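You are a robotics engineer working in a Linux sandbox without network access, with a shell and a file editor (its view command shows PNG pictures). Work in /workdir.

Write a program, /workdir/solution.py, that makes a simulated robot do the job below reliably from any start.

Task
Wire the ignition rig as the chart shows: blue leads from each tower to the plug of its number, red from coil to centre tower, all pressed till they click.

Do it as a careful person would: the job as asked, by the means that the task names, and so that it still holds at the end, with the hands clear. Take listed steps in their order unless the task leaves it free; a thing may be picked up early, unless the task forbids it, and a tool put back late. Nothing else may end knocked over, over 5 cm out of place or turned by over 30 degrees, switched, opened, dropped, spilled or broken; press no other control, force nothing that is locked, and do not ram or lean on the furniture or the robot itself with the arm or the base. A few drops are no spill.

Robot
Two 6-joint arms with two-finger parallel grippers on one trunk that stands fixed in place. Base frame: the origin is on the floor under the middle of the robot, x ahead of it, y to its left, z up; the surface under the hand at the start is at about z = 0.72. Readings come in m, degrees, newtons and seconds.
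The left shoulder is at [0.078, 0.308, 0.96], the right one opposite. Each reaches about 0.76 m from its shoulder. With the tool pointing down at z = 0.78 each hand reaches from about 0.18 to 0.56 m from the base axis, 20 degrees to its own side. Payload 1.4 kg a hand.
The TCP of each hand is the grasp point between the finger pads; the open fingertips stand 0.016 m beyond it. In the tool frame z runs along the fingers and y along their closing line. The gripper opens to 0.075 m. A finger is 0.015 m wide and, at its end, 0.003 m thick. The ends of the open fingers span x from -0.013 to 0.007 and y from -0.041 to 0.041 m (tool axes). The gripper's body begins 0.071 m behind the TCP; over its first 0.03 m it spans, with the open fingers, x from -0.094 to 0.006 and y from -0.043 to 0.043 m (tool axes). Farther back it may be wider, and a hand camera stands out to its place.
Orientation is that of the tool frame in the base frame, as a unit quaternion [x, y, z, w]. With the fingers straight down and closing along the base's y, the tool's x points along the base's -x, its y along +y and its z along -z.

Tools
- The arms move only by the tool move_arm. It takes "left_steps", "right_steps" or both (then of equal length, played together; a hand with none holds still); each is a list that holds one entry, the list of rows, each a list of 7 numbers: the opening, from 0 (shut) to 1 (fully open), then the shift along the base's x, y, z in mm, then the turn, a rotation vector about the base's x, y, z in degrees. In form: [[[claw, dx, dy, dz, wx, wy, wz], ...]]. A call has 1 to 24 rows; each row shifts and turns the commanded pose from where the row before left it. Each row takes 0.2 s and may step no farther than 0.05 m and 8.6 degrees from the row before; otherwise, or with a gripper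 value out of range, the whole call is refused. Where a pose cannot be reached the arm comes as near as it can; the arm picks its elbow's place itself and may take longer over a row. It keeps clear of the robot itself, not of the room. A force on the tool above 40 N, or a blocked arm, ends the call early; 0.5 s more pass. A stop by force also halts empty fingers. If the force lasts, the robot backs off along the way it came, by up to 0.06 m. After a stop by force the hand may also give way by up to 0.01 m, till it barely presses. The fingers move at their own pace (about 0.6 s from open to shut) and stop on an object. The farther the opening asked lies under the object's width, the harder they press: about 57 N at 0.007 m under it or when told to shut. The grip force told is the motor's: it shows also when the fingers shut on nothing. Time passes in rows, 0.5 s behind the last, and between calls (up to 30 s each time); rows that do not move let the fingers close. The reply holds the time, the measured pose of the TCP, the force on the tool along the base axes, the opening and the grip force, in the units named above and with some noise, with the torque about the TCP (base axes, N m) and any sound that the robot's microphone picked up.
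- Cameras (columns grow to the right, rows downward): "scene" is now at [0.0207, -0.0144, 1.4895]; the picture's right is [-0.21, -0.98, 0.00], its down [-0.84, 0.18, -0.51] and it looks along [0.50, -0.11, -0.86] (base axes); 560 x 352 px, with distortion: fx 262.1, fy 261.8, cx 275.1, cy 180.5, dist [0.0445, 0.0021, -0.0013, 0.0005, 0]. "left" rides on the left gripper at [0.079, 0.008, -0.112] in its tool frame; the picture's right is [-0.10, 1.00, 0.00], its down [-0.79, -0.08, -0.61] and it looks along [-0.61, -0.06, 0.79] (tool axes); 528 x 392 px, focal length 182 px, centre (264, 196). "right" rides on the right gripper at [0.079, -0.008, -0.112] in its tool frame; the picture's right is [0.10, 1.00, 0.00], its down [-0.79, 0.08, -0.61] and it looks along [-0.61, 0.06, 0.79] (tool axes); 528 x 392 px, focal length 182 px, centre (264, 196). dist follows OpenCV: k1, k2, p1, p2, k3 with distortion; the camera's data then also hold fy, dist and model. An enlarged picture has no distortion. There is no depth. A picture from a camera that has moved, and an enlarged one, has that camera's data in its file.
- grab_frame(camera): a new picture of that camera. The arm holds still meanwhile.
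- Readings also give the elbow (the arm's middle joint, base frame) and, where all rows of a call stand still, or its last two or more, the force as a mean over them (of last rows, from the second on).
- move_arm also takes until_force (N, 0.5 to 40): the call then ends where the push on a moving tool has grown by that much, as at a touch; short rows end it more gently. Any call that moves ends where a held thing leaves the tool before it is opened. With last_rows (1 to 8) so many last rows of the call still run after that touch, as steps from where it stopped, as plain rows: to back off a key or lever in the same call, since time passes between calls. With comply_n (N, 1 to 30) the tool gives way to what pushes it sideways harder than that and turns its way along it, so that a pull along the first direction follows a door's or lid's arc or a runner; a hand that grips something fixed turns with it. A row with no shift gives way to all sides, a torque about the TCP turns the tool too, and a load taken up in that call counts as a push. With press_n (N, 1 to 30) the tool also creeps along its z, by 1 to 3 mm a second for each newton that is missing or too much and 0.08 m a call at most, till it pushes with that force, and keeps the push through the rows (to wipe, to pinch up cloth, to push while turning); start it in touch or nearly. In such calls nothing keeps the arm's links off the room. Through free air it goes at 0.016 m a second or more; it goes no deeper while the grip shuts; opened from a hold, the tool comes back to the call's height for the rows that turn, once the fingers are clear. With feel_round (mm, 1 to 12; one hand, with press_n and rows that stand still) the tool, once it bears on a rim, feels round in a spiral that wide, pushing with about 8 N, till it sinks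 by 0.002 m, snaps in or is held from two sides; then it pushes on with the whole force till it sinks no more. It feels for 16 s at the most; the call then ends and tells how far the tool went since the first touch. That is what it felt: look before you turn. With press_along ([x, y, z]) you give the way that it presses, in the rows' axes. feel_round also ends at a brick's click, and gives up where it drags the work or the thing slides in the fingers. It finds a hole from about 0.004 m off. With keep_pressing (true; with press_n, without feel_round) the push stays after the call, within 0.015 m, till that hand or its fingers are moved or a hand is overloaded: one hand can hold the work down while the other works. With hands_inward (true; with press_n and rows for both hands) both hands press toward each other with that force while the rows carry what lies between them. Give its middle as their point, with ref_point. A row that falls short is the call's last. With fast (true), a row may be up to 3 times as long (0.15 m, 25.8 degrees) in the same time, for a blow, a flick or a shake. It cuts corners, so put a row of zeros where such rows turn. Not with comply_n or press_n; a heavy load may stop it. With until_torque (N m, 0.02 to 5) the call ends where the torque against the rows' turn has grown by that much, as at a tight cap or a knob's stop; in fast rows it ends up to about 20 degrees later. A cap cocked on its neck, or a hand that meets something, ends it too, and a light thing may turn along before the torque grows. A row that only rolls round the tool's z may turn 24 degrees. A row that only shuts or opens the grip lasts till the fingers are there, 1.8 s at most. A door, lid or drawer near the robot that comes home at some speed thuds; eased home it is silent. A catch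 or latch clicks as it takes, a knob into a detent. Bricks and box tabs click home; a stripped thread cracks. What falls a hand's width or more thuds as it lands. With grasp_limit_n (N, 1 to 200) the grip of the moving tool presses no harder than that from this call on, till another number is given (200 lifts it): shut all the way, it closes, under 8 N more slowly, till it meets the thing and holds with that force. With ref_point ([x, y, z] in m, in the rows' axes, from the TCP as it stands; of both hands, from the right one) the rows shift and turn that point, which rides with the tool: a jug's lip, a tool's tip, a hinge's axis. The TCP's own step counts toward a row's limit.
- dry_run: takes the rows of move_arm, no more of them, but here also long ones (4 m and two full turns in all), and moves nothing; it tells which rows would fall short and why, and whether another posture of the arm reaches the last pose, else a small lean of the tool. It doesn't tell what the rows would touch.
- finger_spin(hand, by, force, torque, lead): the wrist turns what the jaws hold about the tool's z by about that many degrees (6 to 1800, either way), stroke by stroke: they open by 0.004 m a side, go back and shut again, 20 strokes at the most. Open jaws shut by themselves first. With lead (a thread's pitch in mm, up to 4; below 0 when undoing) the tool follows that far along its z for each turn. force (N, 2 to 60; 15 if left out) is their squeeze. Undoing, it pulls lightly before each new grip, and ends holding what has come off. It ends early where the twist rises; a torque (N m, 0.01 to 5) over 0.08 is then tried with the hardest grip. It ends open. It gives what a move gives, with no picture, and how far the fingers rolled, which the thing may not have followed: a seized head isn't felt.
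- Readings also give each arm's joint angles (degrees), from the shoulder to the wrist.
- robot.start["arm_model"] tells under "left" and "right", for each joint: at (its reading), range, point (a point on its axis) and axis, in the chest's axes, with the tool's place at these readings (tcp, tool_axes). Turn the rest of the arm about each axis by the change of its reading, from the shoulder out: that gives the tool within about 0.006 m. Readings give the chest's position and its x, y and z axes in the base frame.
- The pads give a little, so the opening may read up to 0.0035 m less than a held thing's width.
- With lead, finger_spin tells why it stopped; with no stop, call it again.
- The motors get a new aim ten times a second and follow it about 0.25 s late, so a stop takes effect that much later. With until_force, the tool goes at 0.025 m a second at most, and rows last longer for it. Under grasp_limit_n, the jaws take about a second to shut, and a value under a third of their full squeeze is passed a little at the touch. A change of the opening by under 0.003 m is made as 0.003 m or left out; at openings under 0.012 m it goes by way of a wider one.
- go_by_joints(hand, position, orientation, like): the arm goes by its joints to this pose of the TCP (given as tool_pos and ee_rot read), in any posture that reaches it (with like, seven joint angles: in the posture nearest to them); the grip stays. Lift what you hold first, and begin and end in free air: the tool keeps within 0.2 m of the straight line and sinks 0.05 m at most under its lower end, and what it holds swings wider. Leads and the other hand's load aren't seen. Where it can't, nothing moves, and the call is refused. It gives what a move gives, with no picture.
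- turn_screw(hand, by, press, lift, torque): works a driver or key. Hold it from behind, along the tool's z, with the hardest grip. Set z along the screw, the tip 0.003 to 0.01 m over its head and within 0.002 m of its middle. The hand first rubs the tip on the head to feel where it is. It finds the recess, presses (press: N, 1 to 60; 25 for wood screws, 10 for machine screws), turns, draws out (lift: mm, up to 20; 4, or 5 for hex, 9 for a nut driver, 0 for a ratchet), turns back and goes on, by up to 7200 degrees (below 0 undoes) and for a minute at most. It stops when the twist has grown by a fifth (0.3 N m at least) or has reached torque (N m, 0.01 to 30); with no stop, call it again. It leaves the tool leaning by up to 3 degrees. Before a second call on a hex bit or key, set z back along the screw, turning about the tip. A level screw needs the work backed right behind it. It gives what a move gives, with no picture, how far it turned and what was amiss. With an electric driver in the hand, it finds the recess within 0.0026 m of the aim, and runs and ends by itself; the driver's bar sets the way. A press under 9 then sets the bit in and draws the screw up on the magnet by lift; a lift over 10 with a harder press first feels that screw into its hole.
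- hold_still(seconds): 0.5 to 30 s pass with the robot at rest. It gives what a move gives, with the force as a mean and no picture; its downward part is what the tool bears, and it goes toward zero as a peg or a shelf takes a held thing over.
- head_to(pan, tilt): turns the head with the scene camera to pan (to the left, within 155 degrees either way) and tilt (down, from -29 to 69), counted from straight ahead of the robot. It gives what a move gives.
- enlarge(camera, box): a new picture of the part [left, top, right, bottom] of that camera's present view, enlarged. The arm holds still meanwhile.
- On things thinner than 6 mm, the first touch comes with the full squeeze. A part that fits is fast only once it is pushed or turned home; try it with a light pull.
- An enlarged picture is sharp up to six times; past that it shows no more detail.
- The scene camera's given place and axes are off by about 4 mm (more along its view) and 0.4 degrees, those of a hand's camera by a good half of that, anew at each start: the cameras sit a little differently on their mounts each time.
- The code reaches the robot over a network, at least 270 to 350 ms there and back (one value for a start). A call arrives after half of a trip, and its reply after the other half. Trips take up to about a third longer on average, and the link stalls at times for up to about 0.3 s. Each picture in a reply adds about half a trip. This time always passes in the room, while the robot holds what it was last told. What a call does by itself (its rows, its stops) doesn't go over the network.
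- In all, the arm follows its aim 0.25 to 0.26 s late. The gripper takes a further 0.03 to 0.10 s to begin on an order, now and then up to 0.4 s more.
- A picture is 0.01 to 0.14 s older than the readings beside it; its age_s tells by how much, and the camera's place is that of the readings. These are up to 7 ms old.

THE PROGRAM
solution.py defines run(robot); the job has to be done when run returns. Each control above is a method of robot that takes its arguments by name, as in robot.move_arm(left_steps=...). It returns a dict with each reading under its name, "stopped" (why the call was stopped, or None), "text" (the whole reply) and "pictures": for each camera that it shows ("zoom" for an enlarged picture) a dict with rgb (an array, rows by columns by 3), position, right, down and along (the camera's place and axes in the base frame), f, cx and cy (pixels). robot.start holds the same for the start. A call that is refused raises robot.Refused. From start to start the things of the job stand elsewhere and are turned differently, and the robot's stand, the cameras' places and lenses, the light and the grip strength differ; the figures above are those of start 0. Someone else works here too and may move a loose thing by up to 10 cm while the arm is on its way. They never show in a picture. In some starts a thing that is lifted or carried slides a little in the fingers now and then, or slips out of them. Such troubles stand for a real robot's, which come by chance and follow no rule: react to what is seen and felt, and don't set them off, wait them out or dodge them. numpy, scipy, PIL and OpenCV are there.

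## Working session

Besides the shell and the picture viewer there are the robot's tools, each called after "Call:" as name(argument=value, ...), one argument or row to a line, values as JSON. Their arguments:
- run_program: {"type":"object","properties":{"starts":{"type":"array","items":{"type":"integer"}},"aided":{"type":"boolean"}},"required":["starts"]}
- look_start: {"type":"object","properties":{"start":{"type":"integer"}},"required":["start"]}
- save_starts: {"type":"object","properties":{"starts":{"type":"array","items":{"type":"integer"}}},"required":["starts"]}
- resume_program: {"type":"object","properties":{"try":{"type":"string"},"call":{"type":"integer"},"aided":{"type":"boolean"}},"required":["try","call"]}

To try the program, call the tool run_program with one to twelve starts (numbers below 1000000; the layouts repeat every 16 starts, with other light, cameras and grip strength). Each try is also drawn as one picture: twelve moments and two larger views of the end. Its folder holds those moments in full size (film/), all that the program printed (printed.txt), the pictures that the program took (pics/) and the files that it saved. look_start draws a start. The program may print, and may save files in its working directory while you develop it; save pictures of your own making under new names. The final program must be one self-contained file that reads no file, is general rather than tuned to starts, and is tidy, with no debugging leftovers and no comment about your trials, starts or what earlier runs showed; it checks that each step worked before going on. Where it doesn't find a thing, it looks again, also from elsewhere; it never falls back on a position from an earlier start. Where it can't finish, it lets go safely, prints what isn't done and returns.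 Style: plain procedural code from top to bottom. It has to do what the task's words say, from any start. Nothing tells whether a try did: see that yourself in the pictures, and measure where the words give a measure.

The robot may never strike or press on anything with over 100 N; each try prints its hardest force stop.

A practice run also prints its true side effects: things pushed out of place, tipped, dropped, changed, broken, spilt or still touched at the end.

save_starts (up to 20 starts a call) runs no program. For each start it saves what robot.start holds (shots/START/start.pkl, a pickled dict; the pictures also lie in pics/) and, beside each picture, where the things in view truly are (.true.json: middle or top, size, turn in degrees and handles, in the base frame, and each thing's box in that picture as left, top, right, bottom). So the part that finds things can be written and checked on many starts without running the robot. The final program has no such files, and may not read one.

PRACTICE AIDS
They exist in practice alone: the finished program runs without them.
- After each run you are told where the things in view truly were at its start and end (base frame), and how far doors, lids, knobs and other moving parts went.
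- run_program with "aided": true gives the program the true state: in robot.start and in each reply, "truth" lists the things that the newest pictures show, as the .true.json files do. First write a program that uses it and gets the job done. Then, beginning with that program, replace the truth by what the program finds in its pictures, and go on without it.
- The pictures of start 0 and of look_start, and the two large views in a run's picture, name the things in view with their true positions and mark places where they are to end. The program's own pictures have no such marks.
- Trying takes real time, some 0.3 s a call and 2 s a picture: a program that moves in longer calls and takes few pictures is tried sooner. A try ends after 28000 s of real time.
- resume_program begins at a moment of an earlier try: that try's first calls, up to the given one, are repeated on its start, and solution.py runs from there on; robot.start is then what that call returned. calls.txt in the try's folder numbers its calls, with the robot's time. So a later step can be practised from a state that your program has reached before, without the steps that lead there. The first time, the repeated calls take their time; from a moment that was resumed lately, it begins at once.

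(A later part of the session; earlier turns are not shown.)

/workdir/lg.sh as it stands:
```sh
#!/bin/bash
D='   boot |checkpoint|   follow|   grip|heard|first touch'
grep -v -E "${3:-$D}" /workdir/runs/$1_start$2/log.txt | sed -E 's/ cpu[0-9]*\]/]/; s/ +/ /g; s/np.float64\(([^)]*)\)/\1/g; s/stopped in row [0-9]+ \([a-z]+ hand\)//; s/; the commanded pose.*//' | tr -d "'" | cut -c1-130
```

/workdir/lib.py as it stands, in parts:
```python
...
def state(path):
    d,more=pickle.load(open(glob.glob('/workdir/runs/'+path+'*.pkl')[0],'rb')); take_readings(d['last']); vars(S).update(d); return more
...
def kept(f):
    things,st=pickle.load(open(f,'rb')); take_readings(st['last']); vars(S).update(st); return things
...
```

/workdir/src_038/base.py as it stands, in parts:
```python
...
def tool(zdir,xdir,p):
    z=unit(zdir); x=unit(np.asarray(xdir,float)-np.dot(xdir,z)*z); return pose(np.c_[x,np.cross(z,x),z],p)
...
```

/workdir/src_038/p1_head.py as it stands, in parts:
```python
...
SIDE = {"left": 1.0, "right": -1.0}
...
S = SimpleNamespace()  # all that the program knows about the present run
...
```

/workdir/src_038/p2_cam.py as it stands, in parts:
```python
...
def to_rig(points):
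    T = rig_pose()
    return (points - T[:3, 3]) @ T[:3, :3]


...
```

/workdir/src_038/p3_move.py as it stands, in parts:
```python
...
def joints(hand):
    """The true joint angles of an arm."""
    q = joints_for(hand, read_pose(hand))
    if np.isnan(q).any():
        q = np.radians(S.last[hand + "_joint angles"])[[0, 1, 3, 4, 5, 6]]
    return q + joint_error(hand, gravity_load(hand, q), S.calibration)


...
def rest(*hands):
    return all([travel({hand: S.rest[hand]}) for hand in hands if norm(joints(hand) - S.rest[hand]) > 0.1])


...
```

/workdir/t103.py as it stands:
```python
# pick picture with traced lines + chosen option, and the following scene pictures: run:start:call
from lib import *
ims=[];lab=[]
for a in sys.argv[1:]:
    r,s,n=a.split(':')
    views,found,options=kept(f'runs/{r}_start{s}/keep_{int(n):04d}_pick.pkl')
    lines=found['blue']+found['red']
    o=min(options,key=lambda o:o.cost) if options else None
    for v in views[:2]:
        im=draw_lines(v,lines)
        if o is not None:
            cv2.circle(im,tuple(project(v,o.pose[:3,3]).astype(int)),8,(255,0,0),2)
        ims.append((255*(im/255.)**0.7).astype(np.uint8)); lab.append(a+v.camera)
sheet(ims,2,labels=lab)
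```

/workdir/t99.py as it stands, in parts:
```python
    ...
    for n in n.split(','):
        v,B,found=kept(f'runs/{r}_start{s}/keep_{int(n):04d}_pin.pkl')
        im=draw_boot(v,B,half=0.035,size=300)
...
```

View /workdir/v/a.png

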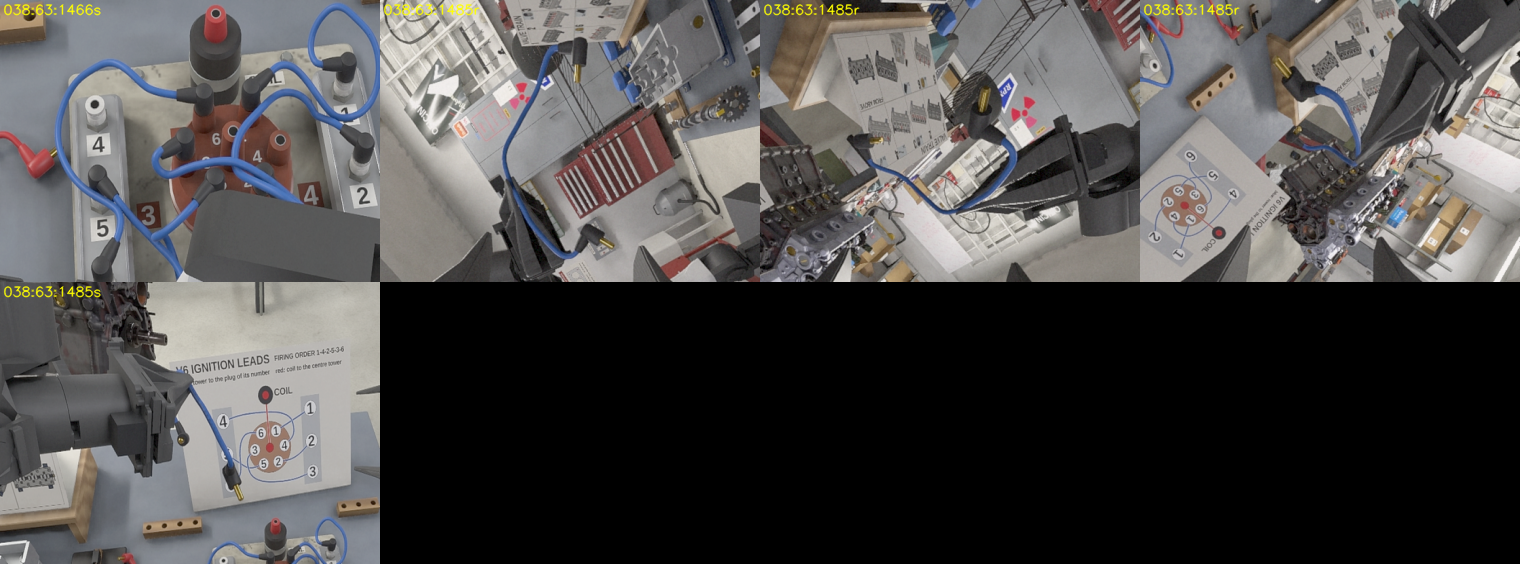

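```bash
cd /workdir; cat src/p1_head.py | sed -n 1,290p
```

```text
"""Wire the ignition rig: six blue leads from tower to plug, the red one from coil to centre tower.

For each lead one hand lifts it off the bench by its cable. The other hand takes a dangling boot
along its pin, the first hand then takes the second boot likewise, and each hand presses its boot
into its socket. Lengths are in metres and angles in radians unless said otherwise.
"""
from itertools import combinations, permutations
from types import SimpleNamespace

import cv2
import numpy as np
from scipy import ndimage
from scipy.optimize import least_squares
from scipy.spatial import cKDTree
from scipy.spatial.transform import Rotation

cv2.setNumThreads(1)

# ---------------------------------------------------------------- the robot

SIDE = {"left": 1.0, "right": -1.0}
OTHER = {"left": "right", "right": "left"}
JOINT_LOW = np.radians([-100, -88, 22, -88, 2, -118])
JOINT_HIGH = np.radians([100, 118, 170, 88, 178, 118])
TCP_FROM_WRIST = np.array([0.044, 0.0, 0.1663])
FULL_OPENING = 0.075
UP = np.array([0.0, 0.0, 1.0])
# Balls that wrap a finger: x, y (outward from its pad), z, radius.
FINGER_BALLS = np.array([
    [0.001, 0.0015, 0.0125, 0.0037], [-0.004, 0.0015, 0.0125, 0.0037],
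    [0.001, 0.003, 0.004, 0.005], [-0.008, 0.003, 0.004, 0.005],
    [0.000, 0.004, -0.007, 0.007], [-0.013, 0.004, -0.007, 0.007],
    [-0.002, 0.006, -0.021, 0.009], [-0.020, 0.006, -0.021, 0.009],
    [-0.005, 0.009, -0.038, 0.012], [-0.033, 0.009, -0.038, 0.012],
    [-0.008, 0.012, -0.058, 0.015], [-0.041, 0.012, -0.058, 0.015], [-0.074, 0.012, -0.062, 0.015]])
# Balls that wrap the gripper's body, its motors, the camera and its bracket (tool frame).
HAND_BALLS = np.array(
    [[x, y, -0.085, 0.018] for x in (-0.009, -0.044, -0.079) for y in (-0.028, 0.0, 0.028)]
    + [[-0.044, 0.0, z, 0.034] for z in (-0.115, -0.145, -0.175)]
    + [[0.088, 0.0, -0.123, 0.021], [0.052, 0.0, -0.126, 0.013], [0.018, 0.0, -0.126, 0.013]])

# ---------------------------------------------------------------- the bench, in the rig's frame
# The origin is on the floor under the cap's middle and x points at the coil.

TABLE_Z = 0.72
SOCKETS = {"centre tower": (0.0, 0.0, 0.845), "coil": (0.118, 0.0, 0.833)}
for _place, _number in enumerate((1, 4, 2, 5, 3, 6)):  # the firing order, clockwise
    _angle = np.radians(-30 - 60 * _place)
    SOCKETS["tower %d" % _number] = (0.042 * np.cos(_angle), 0.042 * np.sin(_angle), 0.825)
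    SOCKETS["plug %d" % _number] = (0.075 - 0.075 * ((_number - 1) % 3), -0.12 if _number < 4 else 0.12, 0.789)
SOCKETS = {name: np.array(place) for name, place in SOCKETS.items()}
RACK_HOLES = np.array([[x, y, 0.742] for x in (-0.109, 0.211)
                       for y in (0.301, 0.263, 0.225, 0.187, -0.187, -0.225, -0.263)])
LANDMARKS = np.vstack([list(SOCKETS.values()), RACK_HOLES])
TABLE = (-0.167, 0.55, -0.335, 1.3)
# Boxes (x from, x to, y from, y to, top) and upright cylinders (x, y, radius, top).
BOXES = np.array([
    TABLE + (TABLE_Z,), (-0.12, 0.152, -0.15, 0.15, 0.728),
    (-0.112, 0.098, 0.098, 0.142, 0.762), (-0.112, 0.098, -0.142, -0.098, 0.762),
    (-0.122, -0.096, 0.171, 0.317, 0.742), (0.198, 0.224, 0.171, 0.317, 0.742),
    (-0.122, -0.096, -0.279, -0.171, 0.742), (0.198, 0.224, -0.279, -0.171, 0.742),
    (-0.092, -0.05, -0.02, 0.02, 0.765),
    (-0.12, 0.18, 0.355, 0.48, 0.725), (-0.11, 0.17, 0.37, 0.47, 0.76),
    (-0.14, 0.18, 0.5, 1.3, 0.85), (0.19, 0.55, 0.45, 1.3, 0.93), (0.27, 0.55, 0.47, 1.3, 1.1)])
CYLINDERS = np.array([(0.0, 0.0, 0.06, 0.798), (0.0, 0.0, 0.045, 0.806), (0.118, 0.0, 0.027, 0.812)]
                     + [(x, y, 0.0095, z) for x, y, z in SOCKETS.values()])
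CHART_LEAN = 0.22
CHART_HEIGHT = 0.34

S = SimpleNamespace()  # all that the program knows about the present run


# ---------------------------------------------------------------- geometry

def unit(v):
    v = np.asarray(v, float)
    return v / np.maximum(np.linalg.norm(v, axis=-1, keepdims=True), 1e-12)


def norm(v):
    return np.linalg.norm(v, axis=-1)


def dot(a, b):
    return (np.asarray(a) * b).sum(-1)


def turn(axis, angle):
    """Rotation matrices about the coordinate axis 0, 1 or 2."""
    angle = np.asarray(angle, float)
    i, j = (axis + 1) % 3, (axis + 2) % 3
    R = np.zeros(angle.shape + (3, 3))
    R[..., axis, axis] = 1
    R[..., i, i] = R[..., j, j] = np.cos(angle)
    R[..., j, i] = np.sin(angle)
    R[..., i, j] = -R[..., j, i]
    return R


def rotation(vector):
    return Rotation.from_rotvec(vector).as_matrix()


def rotvec(R):
    return Rotation.from_matrix(R).as_rotvec()


def pose(R, p):
    R, p = np.asarray(R, float), np.asarray(p, float)
    T = np.zeros(np.broadcast_shapes(R.shape[:-2], p.shape[:-1]) + (4, 4))
    T[..., :3, :3], T[..., :3, 3], T[..., 3, 3] = R, p, 1
    return T


def frame(z, x, p):
    """Pose at p with the given z axis and with its x axis as near to x as can be."""
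    z = unit(z)
    x = unit(x - dot(x, z)[..., None] * z)
    x, z = np.broadcast_arrays(x, z)
    return pose(np.stack([x, np.cross(z, x), z], -1), p)


def inverse(T):
    R = np.swapaxes(T[..., :3, :3], -1, -2)
    return pose(R, -(R @ T[..., :3, 3:])[..., 0])


def carry(T, points):
    """Points given in the frame T, expressed in the frame that T is given in."""
    points = np.asarray(points, float)
    if points.ndim == 1:
        return T[..., :3, :3] @ points + T[..., :3, 3]
    return points @ np.swapaxes(T[..., :3, :3], -1, -2) + T[..., None, :3, 3]


def shifted(T, shift):
    return pose(T[..., :3, :3], T[..., :3, 3] + shift)


def nudge(six):
    return pose(rotation(six[3:]), six[:3])


def heading(angle):
    return np.stack([np.cos(angle), np.sin(angle), np.zeros_like(angle)], -1)


def arm_chain(hand, q):
    """Tool pose, and the places of shoulder, elbow, wrist and wrist motor, for joint angles q."""
    s = SIDE[hand]
    R = turn(2, -s * q[..., 0])
    shoulder = np.array([0.06, 0.3 * s, 0.96]) + R @ [0.02, 0, 0]
    R = R @ turn(1, q[..., 1])
    elbow = shoulder + R @ [0, 0, 0.264]
    R = R @ turn(1, q[..., 2] - np.pi / 2)
    wrist = elbow + R @ [0.245, 0, 0.06]
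    R = R @ turn(1, q[..., 3])
    centre = wrist + R @ [0.074, 0, 0]
    motor = centre + R @ [0, 0, 0.05]
    R = R @ turn(2, s * (q[..., 4] - np.pi / 2)) @ turn(0, -s * q[..., 5]) @ turn(1, np.pi / 2)
    return pose(R, centre + R @ TCP_FROM_WRIST), shoulder, elbow, wrist, motor


def forward(hand, q):
    return arm_chain(hand, q)[0]


def gravity_load(hand, q):
    """Rough torques (N m) that the arm's own weight puts on its joints."""
    T, _, elbow, wrist, motor = arm_chain(hand, q[..., None, :] + 1e-4 * np.eye(7, 6))
    energy = 9.8 * (1.25 * elbow + 0.7 * wrist + 0.35 * motor + carry(T, [-0.024, 0, -0.12]))[..., 2]
    return (energy[..., 6:] - energy[..., :6]) / 1e-4


def joints_for(hand, T):
    """Joint angles that put the tool at T; NaN where it is out of reach."""
    s = SIDE[hand]
    R = T[..., :3, :3]
    w = T[..., :3, 3] - R @ TCP_FROM_WRIST - [0.06, 0.3 * s, 0.96]
    bearing = np.arctan2(w[..., 1], w[..., 0])
    M = turn(2, -bearing) @ R @ turn(1, -np.pi / 2)
    yaw = np.arcsin(np.clip(M[..., 1, 0], -1, 1))
    pitch = np.arctan2(-M[..., 2, 0], M[..., 0, 0])
    roll = np.arctan2(-M[..., 1, 2], M[..., 1, 1])
    out = np.hypot(w[..., 0], w[..., 1]) - 0.02 - 0.074 * np.cos(pitch)
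    up = w[..., 2] + 0.074 * np.sin(pitch)
    upper, fore = 0.264, np.hypot(0.245, 0.06)
    c = (out ** 2 + up ** 2 - upper ** 2 - fore ** 2) / (2 * upper * fore)
    bend = np.arccos(np.where(np.abs(c) <= 1, c, np.nan))
    q2 = np.arctan2(out, up) - np.arctan2(fore * np.sin(bend), upper + fore * np.cos(bend))
    q3 = bend + np.arctan2(0.06, 0.245)
    return np.stack([-s * bearing, q2, q3, pitch - q2 - q3 + np.pi / 2, np.pi / 2 + s * yaw, -s * roll], -1)


def joint_room(hand, q):
    """How far the true joint angles q are from an end stop or from turning over backward; negative where out of reach."""
    read = q - S.calibration[OFFSETS[hand]]
    slope = read[..., 1] + read[..., 2]
    ahead = 0.264 * np.sin(read[..., 1]) + 0.245 * np.sin(slope) - 0.06 * np.cos(slope) + 0.074 * np.sin(slope + read[..., 3])
    return np.nan_to_num(np.minimum(np.minimum(read - JOINT_LOW, JOINT_HIGH - read).min(-1), 4 * (ahead - 0.06)), nan=-9.0)


# ---------------------------------------------------------------- clearances

def hand_balls(opening):
    finger = FINGER_BALLS + [0, opening / 2, 0, 0]
    return np.vstack([finger, finger * [1, -1, 1, 1], HAND_BALLS])


def arm_balls(hand, q, opening):
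    """Centres and radii of balls that wrap hand and arm; the fingers come first."""
    T, shoulder, elbow, wrist, motor = arm_chain(hand, q)
    balls = hand_balls(opening)
    links = [motor, wrist] + [elbow + t * (wrist - elbow) for t in (0.75, 0.5, 0.25, 0.0)]
    links += [shoulder + t * (elbow - shoulder) for t in (0.7, 0.4)]
    centres = np.concatenate([carry(T, balls[:, :3]), np.stack(links, -2)], -2)
    return centres, np.r_[balls[:, 3], 0.042, 0.048, 0.045, 0.045, 0.05, 0.06, 0.05, 0.05]


def body_balls(hand, q):
    """The balls of an arm without those of its fingers."""
    centres, radii = arm_balls(hand, q, 0.0)
    return centres[..., 2 * len(FINGER_BALLS):, :], radii[2 * len(FINGER_BALLS):]


def box_distance(dx, dy, dz):
    outside = np.sqrt(np.maximum(dx, 0) ** 2 + np.maximum(dy, 0) ** 2 + np.maximum(dz, 0) ** 2)
    return outside + np.minimum(np.maximum(np.maximum(dx, dy), dz), 0)


def bench_distance(points):
    """Signed distance from base-frame points to the bench and all that stands on it."""
    x, y, z = np.moveaxis(to_rig(points).astype(np.float32), -1, 0)
    d = np.full(x.shape, 1.0, np.float32)
    for x0, x1, y0, y1, top in BOXES.astype(np.float32):
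        d = np.minimum(d, box_distance(np.maximum(x0 - x, x - x1), np.maximum(y0 - y, y - y1), z - top))
    near = (np.abs(x - 0.02) < 0.22) & (np.abs(y) < 0.22) & (z < 0.96)
    xn, yn, zn = x[near][:, None], y[near][:, None], z[near][:, None]
    posts = np.vstack([CYLINDERS] + [np.r_[SOCKETS[name][:2], 0.009, SOCKETS[name][2] + 0.025] for name in S.plugged])
    radial = np.hypot(xn - posts[:, 0], yn - posts[:, 1]) - posts[:, 2]
    d[near] = np.minimum(d[near], box_distance(radial, -1.0, zn - posts[:, 3]).min(-1))
    cx, cy, yaw, half = S.chart
    ahead = (x - cx) * np.cos(yaw) + (y - cy) * np.sin(yaw)
    aside = (y - cy) * np.cos(yaw) - (x - cx) * np.sin(yaw)
    front = (z - TABLE_Z) * np.sin(CHART_LEAN) - ahead * np.cos(CHART_LEAN)
    return np.minimum(d, box_distance(front, np.abs(aside) - half, z - TABLE_Z - CHART_HEIGHT))


def trunk_distance(points):
    """Signed distance to the plate that carries the arms and to the camera's mast."""
    x, y, z = np.moveaxis(points, -1, 0)
    plate = box_distance(np.abs(x - 0.035) - 0.12, np.abs(y) - 0.41, np.abs(z - 0.86) - 0.04)
    return np.minimum(plate, np.hypot(x + 0.03, y) - 0.08)


def room_gaps(hand, q, opening):
    """Gap between each ball of the arm and the fixed things."""
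    centres, radii = arm_balls(hand, q, opening)
    d = np.minimum(bench_distance(centres), trunk_distance(centres)) - radii
    d[..., -2:] = np.maximum(d[..., -2:], 0.05)
    own = norm(centres[..., :-8, None, :] - centres[..., None, -2:, :]).min(-1) - radii[:-8] - 0.045
    d[..., :-8] = np.minimum(d[..., :-8], own)
    return d


def arms_gap(hand, q, opening, other_q, other_opening, leeway=0.0):
    """Smallest gap between the two arms, both where they are and where the robot reads them to be.

    Where the fingers are meant to meet, their tips count as thinner by the leeway.
    """
    gaps = []
    for part in (0, 1):
        a, ra = arm_balls(hand, q - part * S.calibration[OFFSETS[hand]], opening)
        b, rb = arm_balls(OTHER[hand], other_q - part * S.calibration[OFFSETS[OTHER[hand]]], other_opening)
        for radii in (ra, rb):
            radii[:2 * len(FINGER_BALLS)] -= leeway * (1 + 2 * part) * np.tile(1 + FINGER_BALLS[:, 2] / 0.08, 2)
        square = dot(a, a)[..., :, None] + dot(b, b)[..., None, :] - 2 * a @ np.swapaxes(b, -1, -2)
        gaps.append((np.sqrt(np.maximum(square, 0)) - ra[:, None] - rb).min((-1, -2)))
    return np.minimum(*gaps)


def sight_gap(eye, target, centres, radii):
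    """By how much the balls miss the line of sight from eye to target."""
    eye, span = np.asarray(eye)[..., None, :], (np.asarray(target) - eye)[..., None, :]
    t = np.clip(dot(centres - eye, span) / dot(span, span), 0, 1)
    return (norm(centres - eye - t[..., None] * span) - radii).min(-1)
```

```bash
cd /workdir; cat > t104.py <<'E'
from lib import *
for a in sys.argv[1:]:
    r,s,n=a.split(':')
    f=glob.glob(f'runs/{r}_start{s}/keep_{int(n):04d}_*.pkl')
    if f: kept(f[0])
    else: state(f'{r}_start{s}/ck_{int(n):04d}')
    print(a)
    for h in SIDE:
        print(' ',h,np.round(S.last[h+'_joint angles']),np.degrees(joints(h)).round(),tool(h)[:3,3].round(3),to_rig(tool(h)[:3,3]).round(3),tool(h)[:3,2].round(2),S.last[h+'_force'],S.last[h+'_elbow'],'rest',np.degrees(S.rest[h]).round())
E
python3 t104.py 038:63:1442 038:63:1465 038:63:1485
```

```text
038:63:1442
  left [ 26.  44.   0.  69.  74.  88. -71.] [ 27.  44.  69.  73.  90. -71.] [0.447 0.147 0.877] [0.023 0.234 0.878] [-0.08  0.05 -1.  ] [-5.8, 4.0, 1.0] [0.242, 0.2121, 1.1511] rest [-38. -24.  99.  61.  89.   0.]
  right [ 72.  45.   0. 111. -25. 139.  68.] [ 71.  45. 112. -23. 139.  69.] [0.317 0.143 0.789] [-0.106  0.228  0.789] [ 0.87  0.2  -0.45] [0.3, 1.2, -1.4] [0.124, -0.1041, 1.1482] rest [-38. -22. 101.  50.  86.   0.]
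038:63:1465
  left [38. 19.  0. 66. 26. 89. 86.] [40. 18. 67. 26. 91. 85.] [ 0.467 -0.095  1.202] [ 0.047 -0.008  1.202] [ 0.72 -0.59 -0.36] [-0.8, 0.9, -0.7] [0.142, 0.2351, 1.2101] rest [-38. -24.  99.  61.  89.   0.]
  right [ 72.  45.   0. 111. -25. 139.  68.] [ 71.  44. 112. -23. 139.  70.] [0.317 0.144 0.79 ] [-0.107  0.229  0.791] [ 0.87  0.21 -0.45] [0.5, -0.6, -0.7] [0.1231, -0.1049, 1.1482] rest [-38. -22. 101.  50.  86.   0.]
038:63:1485
  left [  24.   -6.    0.   93.   27.   52. -101.] [  26.   -6.   93.   27.   54. -101.] [0.436 0.047 1.209] [0.014 0.134 1.21 ] [ 0.41 -0.85 -0.33] [0.0, 0.2, -0.5] [0.053, 0.303, 1.2229] rest [-38. -24.  99.  61.  89.   0.]
  right [ -5. -16.   0. 108.  37.  12. -95.] [ -6. -16. 108.  40.  12. -94.] [ 0.384 -0.18   1.164] [-0.034 -0.094  1.164] [ 0.25  0.96 -0.14] [3.1, -2.2, 4.1] [0.0079, -0.296, 1.214] rest [-38. -22. 101.  50.  86.   0.]
```

```bash
cd /workdir; ./lg.sh 038 70 '   boot |checkpoint|   follow|   grip|first touch|   way|waits|   push|   pull|   top|   pin|in the way|   land|   hover|heard: snap|closed|tail True|turned|eased|press ' | awk -F'[][ ]' '$2>=890 && $2<=1880' | cut -c1-110 | head -130; python3 - <<'E'
import cv2,numpy as np,glob
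fs=sorted(glob.glob('/workdir/runs/038_start70/film/*.png'))
ims=[]
for f in fs:
    im=cv2.imread(f)[130:330,120:440]; im=cv2.resize(im,None,fx=1.2,fy=1.2,interpolation=cv2.INTER_CUBIC); cv2.putText(im,f[-12:],(2,12),0,0.4,(0,255,255),1); ims.append(im)
cv2.imwrite('/workdir/v/a.png',np.vstack([np.hstack(ims[i:i+4]) for i in (0,4,8)]))
E
```

```text
[896 1784s] inspect [306, 306, 294, 288, 300, 294, 0, 222] [] {t1: -10, p1: -35, t2: -150, p2: -110, p5: -135,
[896 1784s] JOB (tower 3, plug 3)
[907 1811s] options [(b, 4.9), (b, 1.3)]
[916 1827s] pick [ 0.14 -0.26 0.725] (right, blue)
[926 1864s] scan [(0.86, 246), (0.83, 294)] [216, 24, 84] 
[927 1864s] take cost 2.6 True [40. 10.]
[936 1902s] scan [(0.82, 186)] [168, 12] 
[937 1902s] take cost 2.8 False [-50. -15.]
[962 1938s] plan cost 3.2
[963 1943s] hand over True cost 0.3 [ 0.04 -0.14 0.07] [ 0.06 -0.01 0.09] -0.01
[968 1959s] take None
[975 1971s] scan [(0.75, 222)] [222] 
[976 1971s] take cost 2.1 True [20. 30.]
[985 1997s] scan [(0.74, 246)] [252] 
[986 1997s] take cost 3.8 False [-40. 10.]
[1004 2025s] plan cost 5.3
[1004 2025s] take None
[1006 2037s] seat right plug 3 {left: 10.0, right: -10.0} cost 5.3 [-41. -10. 5.]
[1035 2074s] ENTER True
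[1058 2119s] regrip left True cost 1.2 [-51. 12. -7.] [40. 20.] [-0.5 0.6 -0.6]
[1127 2212s] swung 40
[1130 2216s] swung 0
[1132 2216s] seated [0.54 0.46]
[1138 2223s] seated [0.51 0.35]
[1141 2226s] seated [0.53 0.29]
[1155 2246s] {heard: pop}
[1170 2282s] scan [(0.75, 306)] [312, 36] 
[1171 2282s] take cost 3.5 True [30. 30.]
[1179 2308s] scan [(0.78, 228)] [228, 12, 114, 42, 48] 
[1180 2308s] take cost 2.1 False [20. 30.]
[1190 2338s] retrace 443 455
[1199 2358s] scan [(0.81, 270)] [276, 12] 
[1200 2358s] take cost 3.5 True [50. 20.]
[1208 2384s] scan [(0.71, 168)] [174, 72, 18] 
[1209 2384s] take cost 6.0 True [30. 20.]
[1217 2411s] scan [(0.77, 258)] [246, 96] 
[1218 2411s] take cost 2.5 False [20. 30.]
[1232 2442s] retrace 452 453
[1241 2461s] scan [(0.81, 276)] [282, 36] 
[1242 2461s] take cost 6.1 True [50. 20.]
[1250 2485s] scan [(0.64, 156)] [156, 90, 24, 12] 
[1251 2485s] take cost 7.4 False [-160. 10.]
[1279 2530s] retrace 531 533
[1288 2547s] scan [(0.8, 126)] [132, 36] 
[1289 2547s] take cost 5.9 False [160. 10.]
[1310 2586s] retrace 450 452
[1312 2594s] take no grip
[1313 2600s] lay down [0.05 0.25 0.76] 48.0 140.0
[1331 2646s] options [(b, 2.0), (r, 0.9)]
[1341 2664s] pick [0.0198 0.2201 0.7251] (left, red)
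[1343 2679s] lay down [0.06 0.29 0.76] 44.0 55.0
[1361 2718s] options [(b, 2.3), (r, 2.8)]
[1373 2737s] pick [0.02 0.22 0.725] (left, blue)
[1382 2765s] scan [(0.72, 294), (0.71, 306)] [288] 
[1383 2765s] take cost 1.5 False [10. 10.]
[1406 2800s] plan cost 1.4
[1407 2805s] hand over True cost 0.7 [-0.03 0.05 0.04] [ 0.02 -0.01 0.06] 0.01
[1414 2833s] take None
[1421 2847s] scan [] [48, 42, 66] 
[1422 2847s] take cost inf
[1431 2893s] scan [(0.83, 216)] [216, 6, 120, 30, 54] 
[1432 2893s] take cost 4.0 False [80. 0.]
[1452 2931s] plan cost 5.9
[1452 2931s] take None
[1454 2942s] seat left tower 3 {left: 0.0, right: -10.0} cost 5.9 [79. -1. 0.]
[1511 3018s] ENTER False
[1517 3023s] seat failed True False [array([-0., 0., 1.]), array([ 5., -4., 1.])]
[1518 3028s] seat right plug 3 {left: 30.0, right: 0.0} cost 8.8 [ 9. -8. -2.]
[1550 3071s] ENTER True
[1579 3117s] regrip left True cost 1.3 [90. 4. 3.] [40. 10.] [-0.6 0.7 0.3]
[1611 3160s] regripped [89. 2. 0.] 0.0096
[1611 3160s] regrip left True cost 0.7 [89. 2. 0.] [40. 10.] [-0.6 0.7 0.3]
[1626 3182s] regripped [90. 7. 5.] 0.0096
[1626 3182s] regrip left True cost 1.6 [90. 7. 5.] [40. 10.] [-0.9 0.4 0.3]
[1655 3220s] regripped [89. 7. 5.] 0.0096
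[1656 3224s] seat left tower 3 {left: 0.0, right: 0.0} cost 9.7 [89. 7. 5.]
[1702 3289s] ENTER False
[1707 3294s] seat failed True False [array([11., -7., -0.])]
[1713 3310s] swung 10
[1714 3310s] seated [0.48]
[1721 3317s] seated [0.53 0.18]
[1725 3321s] seated [0.54 0.19]
[1738 3341s] {heard: pop}
[1752 3376s] scan [(0.8, 180)] [186, 18] 
[1753 3376s] take cost 1.7 True [40. 10.]
[1762 3405s] scan [(0.76, 114)] [114, 30, 60, 18] 
[1763 3405s] take cost 3.1 True [40. 0.]
[1772 3429s] scan [(0.78, 204)] [204, 66, 24] 
[1773 3429s] take cost 1.7 False [ 50. -15.]
[1789 3459s] plan cost 4.1
[1789 3459s] take None
[1791 3476s] seat left tower 3 {left: 30.0, right: 0.0} cost 4.1 [46. 13. 7.]
[1811 3500s] ENTER True
[1819 3523s] seat right plug 3 {left: 30.0, right: 0.0} cost 1.1 [ 21. -32. -5.]
[1841 3554s] ENTER True
[1874 3616s] inspect [282, 282, 300, 294, 294, 294, 36, 192, 48, 204] [] {t1: -10, p1: -35, t2: -150, p2: -105
[1874 3616s] JOB (tower 4, plug 4)
```

View /workdir/v/a.png

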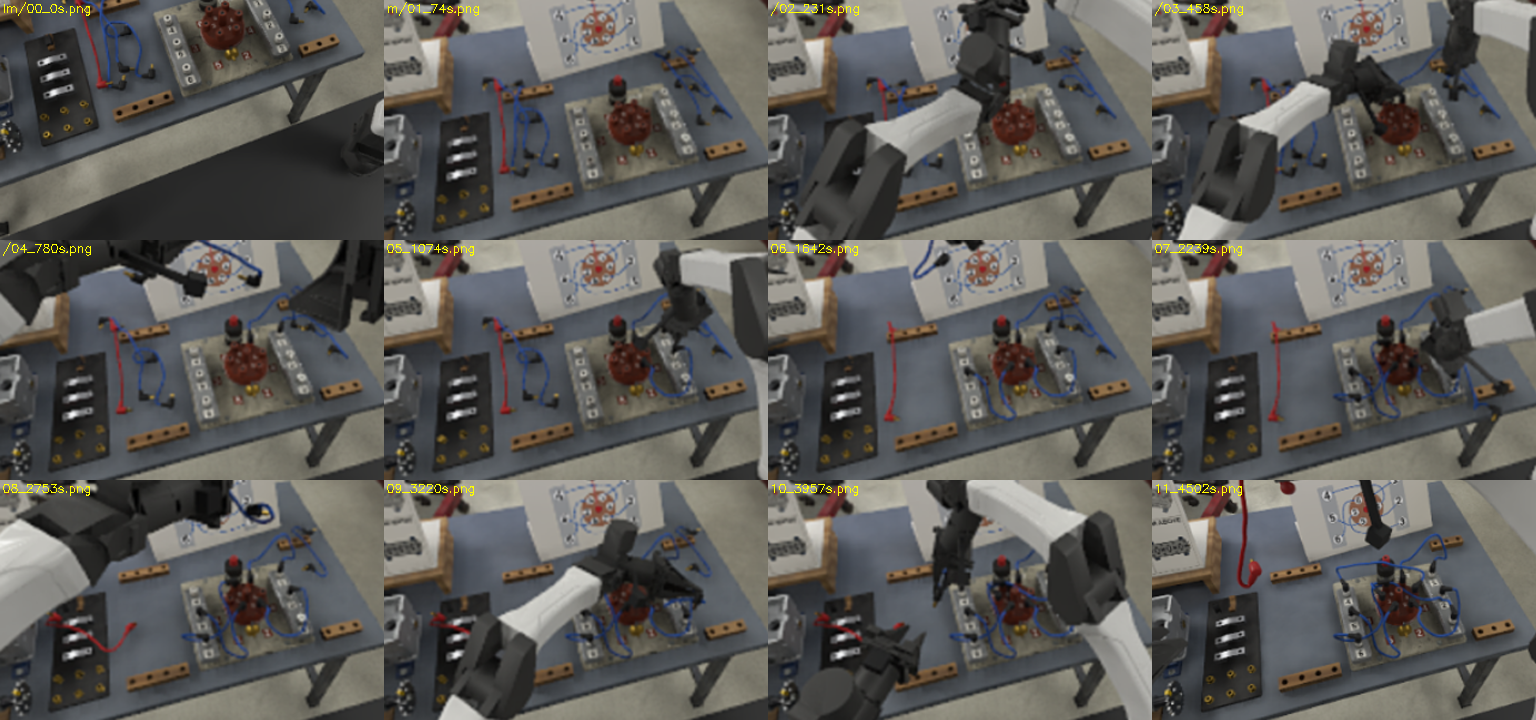

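```bash
cd /workdir; X='   boot |checkpoint|   follow|   grip|first touch|   way|waits|   push|   pull|   top|   pin|in the way|   land|   hover|heard: snap|closed|tail True|turned|eased|press '; ./lg.sh 038 67 "$X" | awk -F'[][ ]' '$2>=1130' | cut -c1-100 | head -130
```

```text
[1130 2186s] inspect [168, 162, 300, 294, 264, 144, 288, 306] [] {t1: -25, p1: 70, t2: -135, p2: -35
[1130 2186s] JOB (tower 3, plug 3)
[1142 2213s] options [(b, 4.0), (r, 7.0)]
[1152 2228s] pick [0.02 0.28 0.7249] (left, blue)
[1162 2258s] scan [(0.65, 198)] [204] 
[1163 2258s] take cost 4.7 True [-10. 30.]
[1171 2284s] scan [(0.81, 306), (0.78, 198)] [282] 
[1172 2284s] take cost 1.6 False [-20. 20.]
[1187 2314s] plan cost 1.1
[1188 2317s] hand over True cost 0.4 [ 0.14 -0.06 -0.02] [ 0.06 -0.02 0.09] -0.0
[1195 2346s] take None
[1202 2357s] scan [(0.85, 252)] [246, 48, 18, 54] 
[1203 2357s] take cost 3.8 False [80. 20.]
[1223 2389s] plan cost 5.1
[1223 2389s] take None
[1224 2397s] seat right plug 3 {left: 20.0, right: 10.0} cost 5.1 [-19. -20. 3.]
[1234 2408s] ENTER True
[1260 2452s] regrip left True cost 1.1 [ 78. -17. -13.] [30. 10.] [-0.9 0.4 0.3]
[1279 2480s] regripped [ 88. -14. -12.] 0.0095
[1279 2480s] regrip left True cost 0.7 [ 88. -14. -12.] [30. 10.] [-0.9 0.4 0.3]
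[1301 2510s] regripped [ 91. -14. -7.] 0.0095
[1301 2510s] regrip left True cost 1.1 [ 91. -14. -7.] [20. 20.] [-0.9 0.4 -0.2]
[1325 2540s] regripped [ 90. -13. -9.] 0.0095
[1326 2542s] {heard: thud}
[1332 2554s] swung 0
[1334 2554s] seated [0.5 0.74]
[1337 2558s] seated [0.48 0.66]
[1340 2560s] seated [0.55 0.55]
[1352 2578s] {heard: pop}
[1367 2613s] scan [(0.85, 210)] [216] 
[1368 2613s] take cost 0.7 False [30. 10.]
[1389 2642s] plan cost 1.0
[1389 2642s] take None
[1391 2650s] seat left tower 3 {left: 10.0, right: -20.0} cost 1.0 [ 32. -10. -1.]
[1401 2661s] ENTER True
[1427 2709s] seat right plug 3 {left: 10.0, right: -20.0} cost 0.7 [-22. -10. 1.]
[1436 2719s] ENTER True
[1468 2774s] inspect [294, 288, 294, 300, 294, 288, 288, 306, 306, 294] [centre tower] {t1: -20, p1:
[1468 2774s] swivel? tower 3 -80.0 near 1.00 -> 0.80 cost 6.3
[1468 2774s] swivel? tower 3 -60.0 near 1.00 -> 0.67 cost 5.6
[1468 2774s] swivel? tower 3 -40.0 near 1.00 -> 0.71 cost 6.0
[1468 2774s] swivel? tower 3 40.0 near 1.00 -> 1.01 cost 0.8
[1468 2774s] swivel? tower 3 60.0 near 1.00 -> 1.12 cost 1.0
[1468 2774s] swivel? tower 3 80.0 near 1.00 -> 1.18 cost 1.3
[1468 2774s] swivel? plug 3 -80.0 near 0.99 -> 0.88 cost 0.5
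[1468 2774s] swivel? plug 3 -60.0 near 0.99 -> 0.91 cost 0.5
[1468 2774s] swivel? plug 3 -40.0 near 0.99 -> 0.93 cost 0.2
[1468 2774s] swivel? plug 3 40.0 near 0.99 -> 0.82 cost -0.3
[1468 2774s] swivel? plug 3 60.0 near 0.99 -> 0.79 cost 0.0
[1468 2774s] swivel? plug 3 80.0 near 0.99 -> 0.81 cost 0.0
[1471 2786s] swung 10
[1473 2786s] seated [0.71 0.69]
[1477 2790s] seated [0.7 0.65]
[1481 2793s] seated [0.69 0.72]
[1484 2798s] before [2. 2. 4.] [0.17, 0.05, -0.06]
[1485 2801s] SWIVEL plug 3 right [-26. 40. 12.] None [2. 4. 7.] [0.03, 0.05, -0.34] 0.0112
[1497 2825s] inspect [120, 132, 294, 306, 294, 168, 96, 204, 288, 306] [centre tower] {t1: -25, p1: 
[1497 2825s] swivel? tower 3 -80.0 near 0.88 -> 0.80 cost 6.7
[1497 2825s] swivel? tower 3 -60.0 near 0.88 -> 0.63 cost 6.2
[1497 2825s] swivel? tower 3 -40.0 near 0.88 -> 0.63 cost 6.3
[1497 2825s] swivel? tower 3 40.0 near 0.88 -> 1.00 cost 1.2
[1497 2825s] swivel? tower 3 60.0 near 0.88 -> 0.96 cost 1.0
[1497 2825s] swivel? tower 3 80.0 near 0.88 -> 1.00 cost 1.1
[1497 2825s] swivel? plug 3 -80.0 near 0.87 -> 0.88 cost 0.6
[1497 2825s] swivel? plug 3 -60.0 near 0.87 -> 0.92 cost 0.8
[1497 2825s] swivel? plug 3 -40.0 near 0.87 -> 0.97 cost 1.0
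[1497 2825s] swivel? plug 3 40.0 near 0.87 -> 0.68 cost -0.2
[1497 2825s] swivel? plug 3 60.0 near 0.87 -> 0.67 cost -0.4
[1497 2825s] swivel? plug 3 80.0 near 0.87 -> 0.71 cost 0.2
[1501 2839s] swung 0
[1503 2839s] seated [0.57 0.75]
[1507 2843s] seated [0.58 0.64]
[1510 2845s] seated [0.57 0.57]
[1515 2852s] before [-1. -1. 0.] [-0.02, -0.02, -0.01]
[1516 2857s] SWIVEL plug 3 right [11. 60. 69.] None [-3. -2. 3.] [0.02, 0.01, -0.26] 0.0101
[1528 2879s] inspect [156, 96, 288, 306, 84, 270, 288, 210, 264, 42] [centre tower] {t1: -25, p1: 74
[1528 2879s] swivel? tower 3 -80.0 near 0.82 -> 0.80 cost 7.0
[1528 2879s] swivel? tower 3 -60.0 near 0.82 -> 0.66 cost 6.6
[1528 2879s] swivel? tower 3 -40.0 near 0.82 -> 0.60 cost 6.1
[1528 2879s] swivel? tower 3 40.0 near 0.82 -> 0.99 cost 1.1
[1528 2879s] swivel? tower 3 60.0 near 0.82 -> 0.94 cost 1.3
[1528 2879s] swivel? tower 3 80.0 near 0.82 -> 0.92 cost 1.1
[1532 2892s] swung 0
[1534 2892s] seated [0.45 0.46]
[1538 2896s] seated [0.39 0.45]
[1542 2900s] seated [0.35 0.47]
[1545 2904s] before [-4. -3. -0.] [-0.04, -0.15, 0.0]
[1547 2911s] SWIVEL tower 3 right [ 9. 80. 88.] None [0. 5. 2.] [-0.07, 0.02, -0.22] 0.0109
[1559 2936s] inspect [300, 306, 288, 294, 96, 108, 96, 204, 42, 144] [] {t1: -25, p1: 70, t2: -155, 
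[1559 2936s] JOB (tower 4, plug 4)
[1570 2959s] options []
[1570 2959s] pick [-0.01 0.04 0.725] None
[1581 2983s] options [(b, 0.2)]
[1593 3003s] pick [-0.04 0.1599 0.7251] None
[1605 3027s] options [(b, 8.1), (b, 4.4)]
[1618 3055s] pick [0.08 0.04 0.725] (left, blue)
[1619 3058s] STOP : the force on the tool changed by as much as was asked; the commanded
[1619 3058s] retrace 16 91
[1620 3060s] retrace 1 91
[1621 3061s] take lost
[1636 3092s] options [(b, 0.4)]
[1644 3105s] pick [-0.01 0.04 0.725] (right, blue)
[1645 3111s] STOP : the force on the tool passed its limit at 40 N (the readings are fro
[1645 3111s] retrace 26 89
[1646 3113s] retrace 1 89
[1647 3114s] take lost
[1660 3138s] options []
[1660 3138s] pick [0.02 0.04 0.725] None
[1672 3163s] options [(b, 4.6)]
[1682 3182s] pick [-0.04 0.16 0.7251] (left, blue)
[1683 3186s] STOP : the force on the tool passed its limit at 40 N (the readings are fro
[1683 3186s] retrace 8 71
[1684 3188s] retrace 1 71
[1685 3189s] take lost
[1699 3214s] options []
[1699 3214s] pick [0.0199 0.0399 0.725 ] None
[1711 3241s] options [(b, -1.5)]
[1717 3259s] pick [-0.04 0.16 0.725] None
[1729 3286s] options [(b, 11.8)]
[1738 3303s] pick [ 0.14 -0.02 0.725] (right, blue)
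[1739 3308s] STOP : the force on the tool passed its limit at 45 N (the readings are fro
[1739 3308s] retrace 26 89
[1740 3310s] retrace 2 89
[1741 3311s] take lost
[1754 3338s] options [(b, -3.8), (b, 5.3)]
[1763 3359s] pick [0.02 0.04 0.725] (right, blue)
[1764 3366s] STOP : the force on the tool passed its limit at 40 N (the readings are fro
[1764 3366s] retrace 58 128
[1765 3368s] retrace 0 128
[1766 3370s] take lost
```

```bash
cd /workdir; python3 t103.py 038:67:1570 038:67:1605; cp v/a.png v/b.png; python3 - <<'E'
import cv2
im=cv2.imread('/workdir/runs/038_start67/film/11_'+[f for f in __import__('os').listdir('/workdir/runs/038_start67/film') if f.startswith('11_')][0][3:])
cv2.imwrite('/workdir/v/a.png',im)
E
```

```text
(no output)
```

View /workdir/v/b.png

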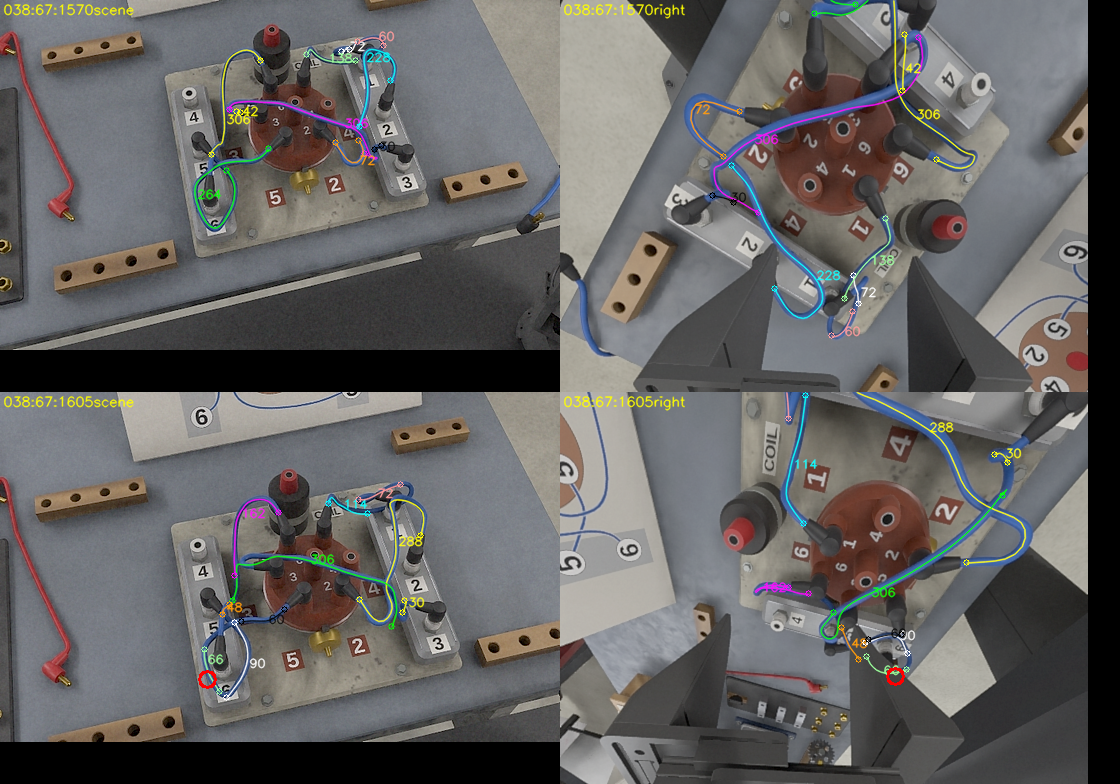

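```bash
cd /workdir; X='   boot |checkpoint|   follow|   grip|first touch|   way|waits|   push|   pull|   top|   pin|in the way|   hover|closed|tail True|turned|press |scan|take cost|swivel\?|swung|seated'; ./lg.sh 038 69 "$X" | awk -F'[][ ]' '$2>=1740' | cut -c1-110 | head -120
```

```text
[1740 3381s] inspect [186, 144, 228, 306, 300, 156, 300, 294, 0, 306, 102] [] {t1: -9, p1: -5, p2: 130, t2: -1
[1740 3381s] JOB (coil, centre tower)
[1751 3406s] options [(r, 0.0)]
[1760 3422s] pick [0.02 0.25 0.725] (left, red)
[1774 3475s] lay down [0.03 0.26 0.76] 0.0 2.0
[1791 3515s] options []
[1791 3515s] pick [ 0.0469 -0.0001 0.7278] None
[1802 3540s] options [(r, -0.1)]
[1815 3560s] pick [0.0501 0.2498 0.725 ] (left, red)
[1828 3609s] lay down [0.06 0.3 0.76] 1.0 3.0
[1845 3648s] options []
[1845 3648s] pick [0.046 0.0001 0.7278] None
[1856 3672s] options [(r, -0.2)]
[1866 3692s] pick [-0.01 0.25 0.725] (left, red)
[1932 3790s] plan cost 1.4
[1933 3794s] hand over True cost 0.1 [-0.04 0.07 -0.01] [-0. 0.02 0.07] -0.03
[1938 3812s] take None
[1968 3858s] plan cost 1.5
[1968 3858s] take None
[1970 3867s] seat right coil {left: 60.0, right: 20.0} cost 1.5 [-48. -27. 7.]
[1981 3878s] land u -5.7 v 0.3 z -5.0 0.45 brass 1.0 [ 0.8 -2.8 -6.4] rim cover 0
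[1993 3893s] land u -7.6 v 2.3 z -7.1 0.32 brass 1.0 [-1.1 -2.8 -7.1] rim cover 0
[2001 3904s] land u -5.6 v -3.4 z -7.3 0.32 brass 1.0 [ 3.5 -3.4 -7.6] cover 0
[2011 3917s] land u -11.5 v 0.4 z -7.7 0.24 brass 1.0 [ 0.4 1.1 -7.7] rim cover 0
[2019 3928s] land u -4.9 v -7.8 z -6.6 0.48 brass 1.0 [ 6.4 -5.4 -7. ] cover 0
[2029 3941s] land u -8.7 v 1.0 z -8.1 0.2 brass 1.0 [ 2.7 4.8 -8.1] rim cover 0
[2032 3945s] ENTER False
[2038 3950s] seat failed True False [array([ 1., 1., -4.]), array([-1., -1., 0.])]
[2039 3955s] seat right coil {left: 60.0, right: -20.0} cost 5.0 [-46. -30. 10.]
[2049 3966s] land u -3.7 v -1.1 z -3.8 0.4 brass 0.0 [-0.8 -1.9 -4.2] rim cover 27
[2050 3968s] COVERED
[2050 3968s] ENTER False
[2057 3975s] seat failed True False [array([ 0., -0., -4.]), array([-3., 2., -1.])]
[2058 3981s] seat left centre tower {left: 60.0, right: 50.0} cost 6.6 [ 21. -20. -4.]
[2067 3988s] ENTER False
[2072 3993s] seat failed True False [array([-10., -0., -1.]), array([-0., -1., -4.])]
[2073 3997s] seat left centre tower {left: 30.0, right: 50.0} cost 10.2 [ 27. -19. -4.]
[2082 4004s] ENTER False
[2087 4010s] seat failed True False [array([ 0., -1., 1.]), array([ 0., -0., -6.])]
[2088 4013s] seat left coil {left: 50.0, right: 120.0} cost 12.4 [ 27. -18. -4.]
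[2104 4030s] land u -4.9 v 2.5 z -2.6 0.49 brass 1.0 [-4. 2.8 -3.8] rim cover 0
[2114 4043s] land u -5.7 v -0.3 z -8.5 0.48 brass 0.0 [ 0.1 1.9 -10.2] cover 0
[2114 4043s] ENTER True
[2119 4057s] eased False [ 2.8 0.9 -14.4] [-9. 6. 11.]
[2137 4083s] {heard: snap}
[2140 4093s] regrip right True cost 0.9 [-47. -30. 8.] [ 0. 20.] [-0.6 -0.8 -0.2]
[2172 4142s] regripped [ -3. -24. -0.] 0.0099
[2173 4148s] seat right centre tower {left: 50.0, right: 110.0} cost 4.2 [ -3. -24. -0.]
[2182 4155s] ENTER False
[2187 4160s] seat failed True False [array([ 1., 1., -0.])]
[2189 4169s] seat right centre tower {left: 50.0, right: -40.0} cost 8.7 [ -1. -22. 0.]
[2197 4175s] ENTER False
[2202 4180s] seat failed True False [array([ 1., 0., -1.])]
[2202 4180s] regrip right True cost 0.3 [ -1. -23. 2.] [ 0. 20.] [-0.6 -0.8 -0.2]
[2232 4228s] regripped [ 0. -23. 2.] 0.0096
[2233 4233s] seat right centre tower {left: 50.0, right: 60.0} cost 7.8 [ 0. -23. 2.]
[2241 4239s] ENTER False
[2246 4244s] seat failed True False [array([0., 0., 0.])]
[2247 4248s] seat right centre tower {left: 50.0, right: 0.0} cost 11.2 [ -0. -22. 1.]
[2255 4254s] ENTER False
[2259 4260s] seat failed True False [array([ 0., 0., -1.])]
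[2259 4260s] regrip right True cost 0.4 [ 0. -23. 1.] [10. 20.] [-0.7 -0.3 -0.6]
[2288 4305s] regripped [ 6. -22. 1.] 0.0093
[2290 4315s] seat right centre tower {left: 50.0, right: 140.0} cost 8.3 [ 6. -22. 1.]
[2299 4325s] land u -3.2 v -2.0 z -2.1 0.28 brass 1.0 [ 2.2 0.9 -2.1] rim cover 24
[2300 4327s] COVERED
[2300 4327s] ENTER False
[2309 4339s] seat failed True False [array([1., 1., 0.])]
[2310 4345s] seat right centre tower {left: 50.0, right: 30.0} cost 10.0 [ 2. -22. -1.]
[2319 4355s] land u 3.9 v -0.2 z -2.9 0.2 brass 0.0 [ 5.2 3.2 -2.9] cover 42
[2320 4357s] COVERED
[2320 4357s] ENTER False
[2325 4361s] seat failed True False [array([ 2., 0., -0.])]
[2326 4368s] seat right centre tower {left: 50.0, right: -80.0} cost 12.9 [ 0. -19. -0.]
[2329 4370s] seat right centre tower {left: 50.0, right: -70.0} cost 13.1 [ 1. -20. 1.]
[2337 4376s] ENTER False
[2342 4382s] seat failed True False [array([-6., -4., 0.])]
[2343 4386s] seat right centre tower {left: 50.0, right: -30.0} cost 16.1 [ 1. -20. 1.]
[2351 4392s] ENTER False
[2356 4397s] seat failed True False [array([ 0., 0., -0.])]
[2382 4432s] {heard: pop}
[2384 4436s] {heard: thud}
[2414 4504s] TIME
```

```bash
cd /workdir; ls runs/038_start69/keep_*pin* | sed 's/.*keep_//; s/_pin.pkl//' | awk '$1>1970' | tr '\n' ' '; cat t99.py; python3 t99.py 038:69:1981,1993,2001,2011,2019,2029,2049,2067,2082,2182,2197,2299,2319,2337
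```

```text
1976 1978 1981 1984 1986 1988 1990 1993 1996 1998 2001 2004 2006 2008 2011 2014 2016 2019 2022 2024 2026 2029 2032 2044 2046 2049 2063 2065 2067 2078 2080 2082 2095 2097 2099 2101 2104 2107 2109 2111 2114 2178 2180 2182 2193 2195 2197 2237 2239 2241 2251 2253 2255 2294 2296 2299 2314 2316 2319 2333 2335 2337 2347 2349 2351 from lib import *
ims=[];lab=[]
for a in sys.argv[1:]:
    r,s,n=a.split(':')
    for n in n.split(','):
        v,B,found=kept(f'runs/{r}_start{s}/keep_{int(n):04d}_pin.pkl')
        im=draw_boot(v,B,half=0.035,size=300)
        c=project(v,B[:3,3]); k=300/(2*0.035*v.f/depth(v,B[:3,3])); u=(project(v,found)-c)*k+150
        cv2.circle(im,tuple(u.astype(int)),2,(255,0,0),-1)
        ims.append(im); lab.append(f'{s}:{n}')
sheet(ims,5,labels=lab)
```

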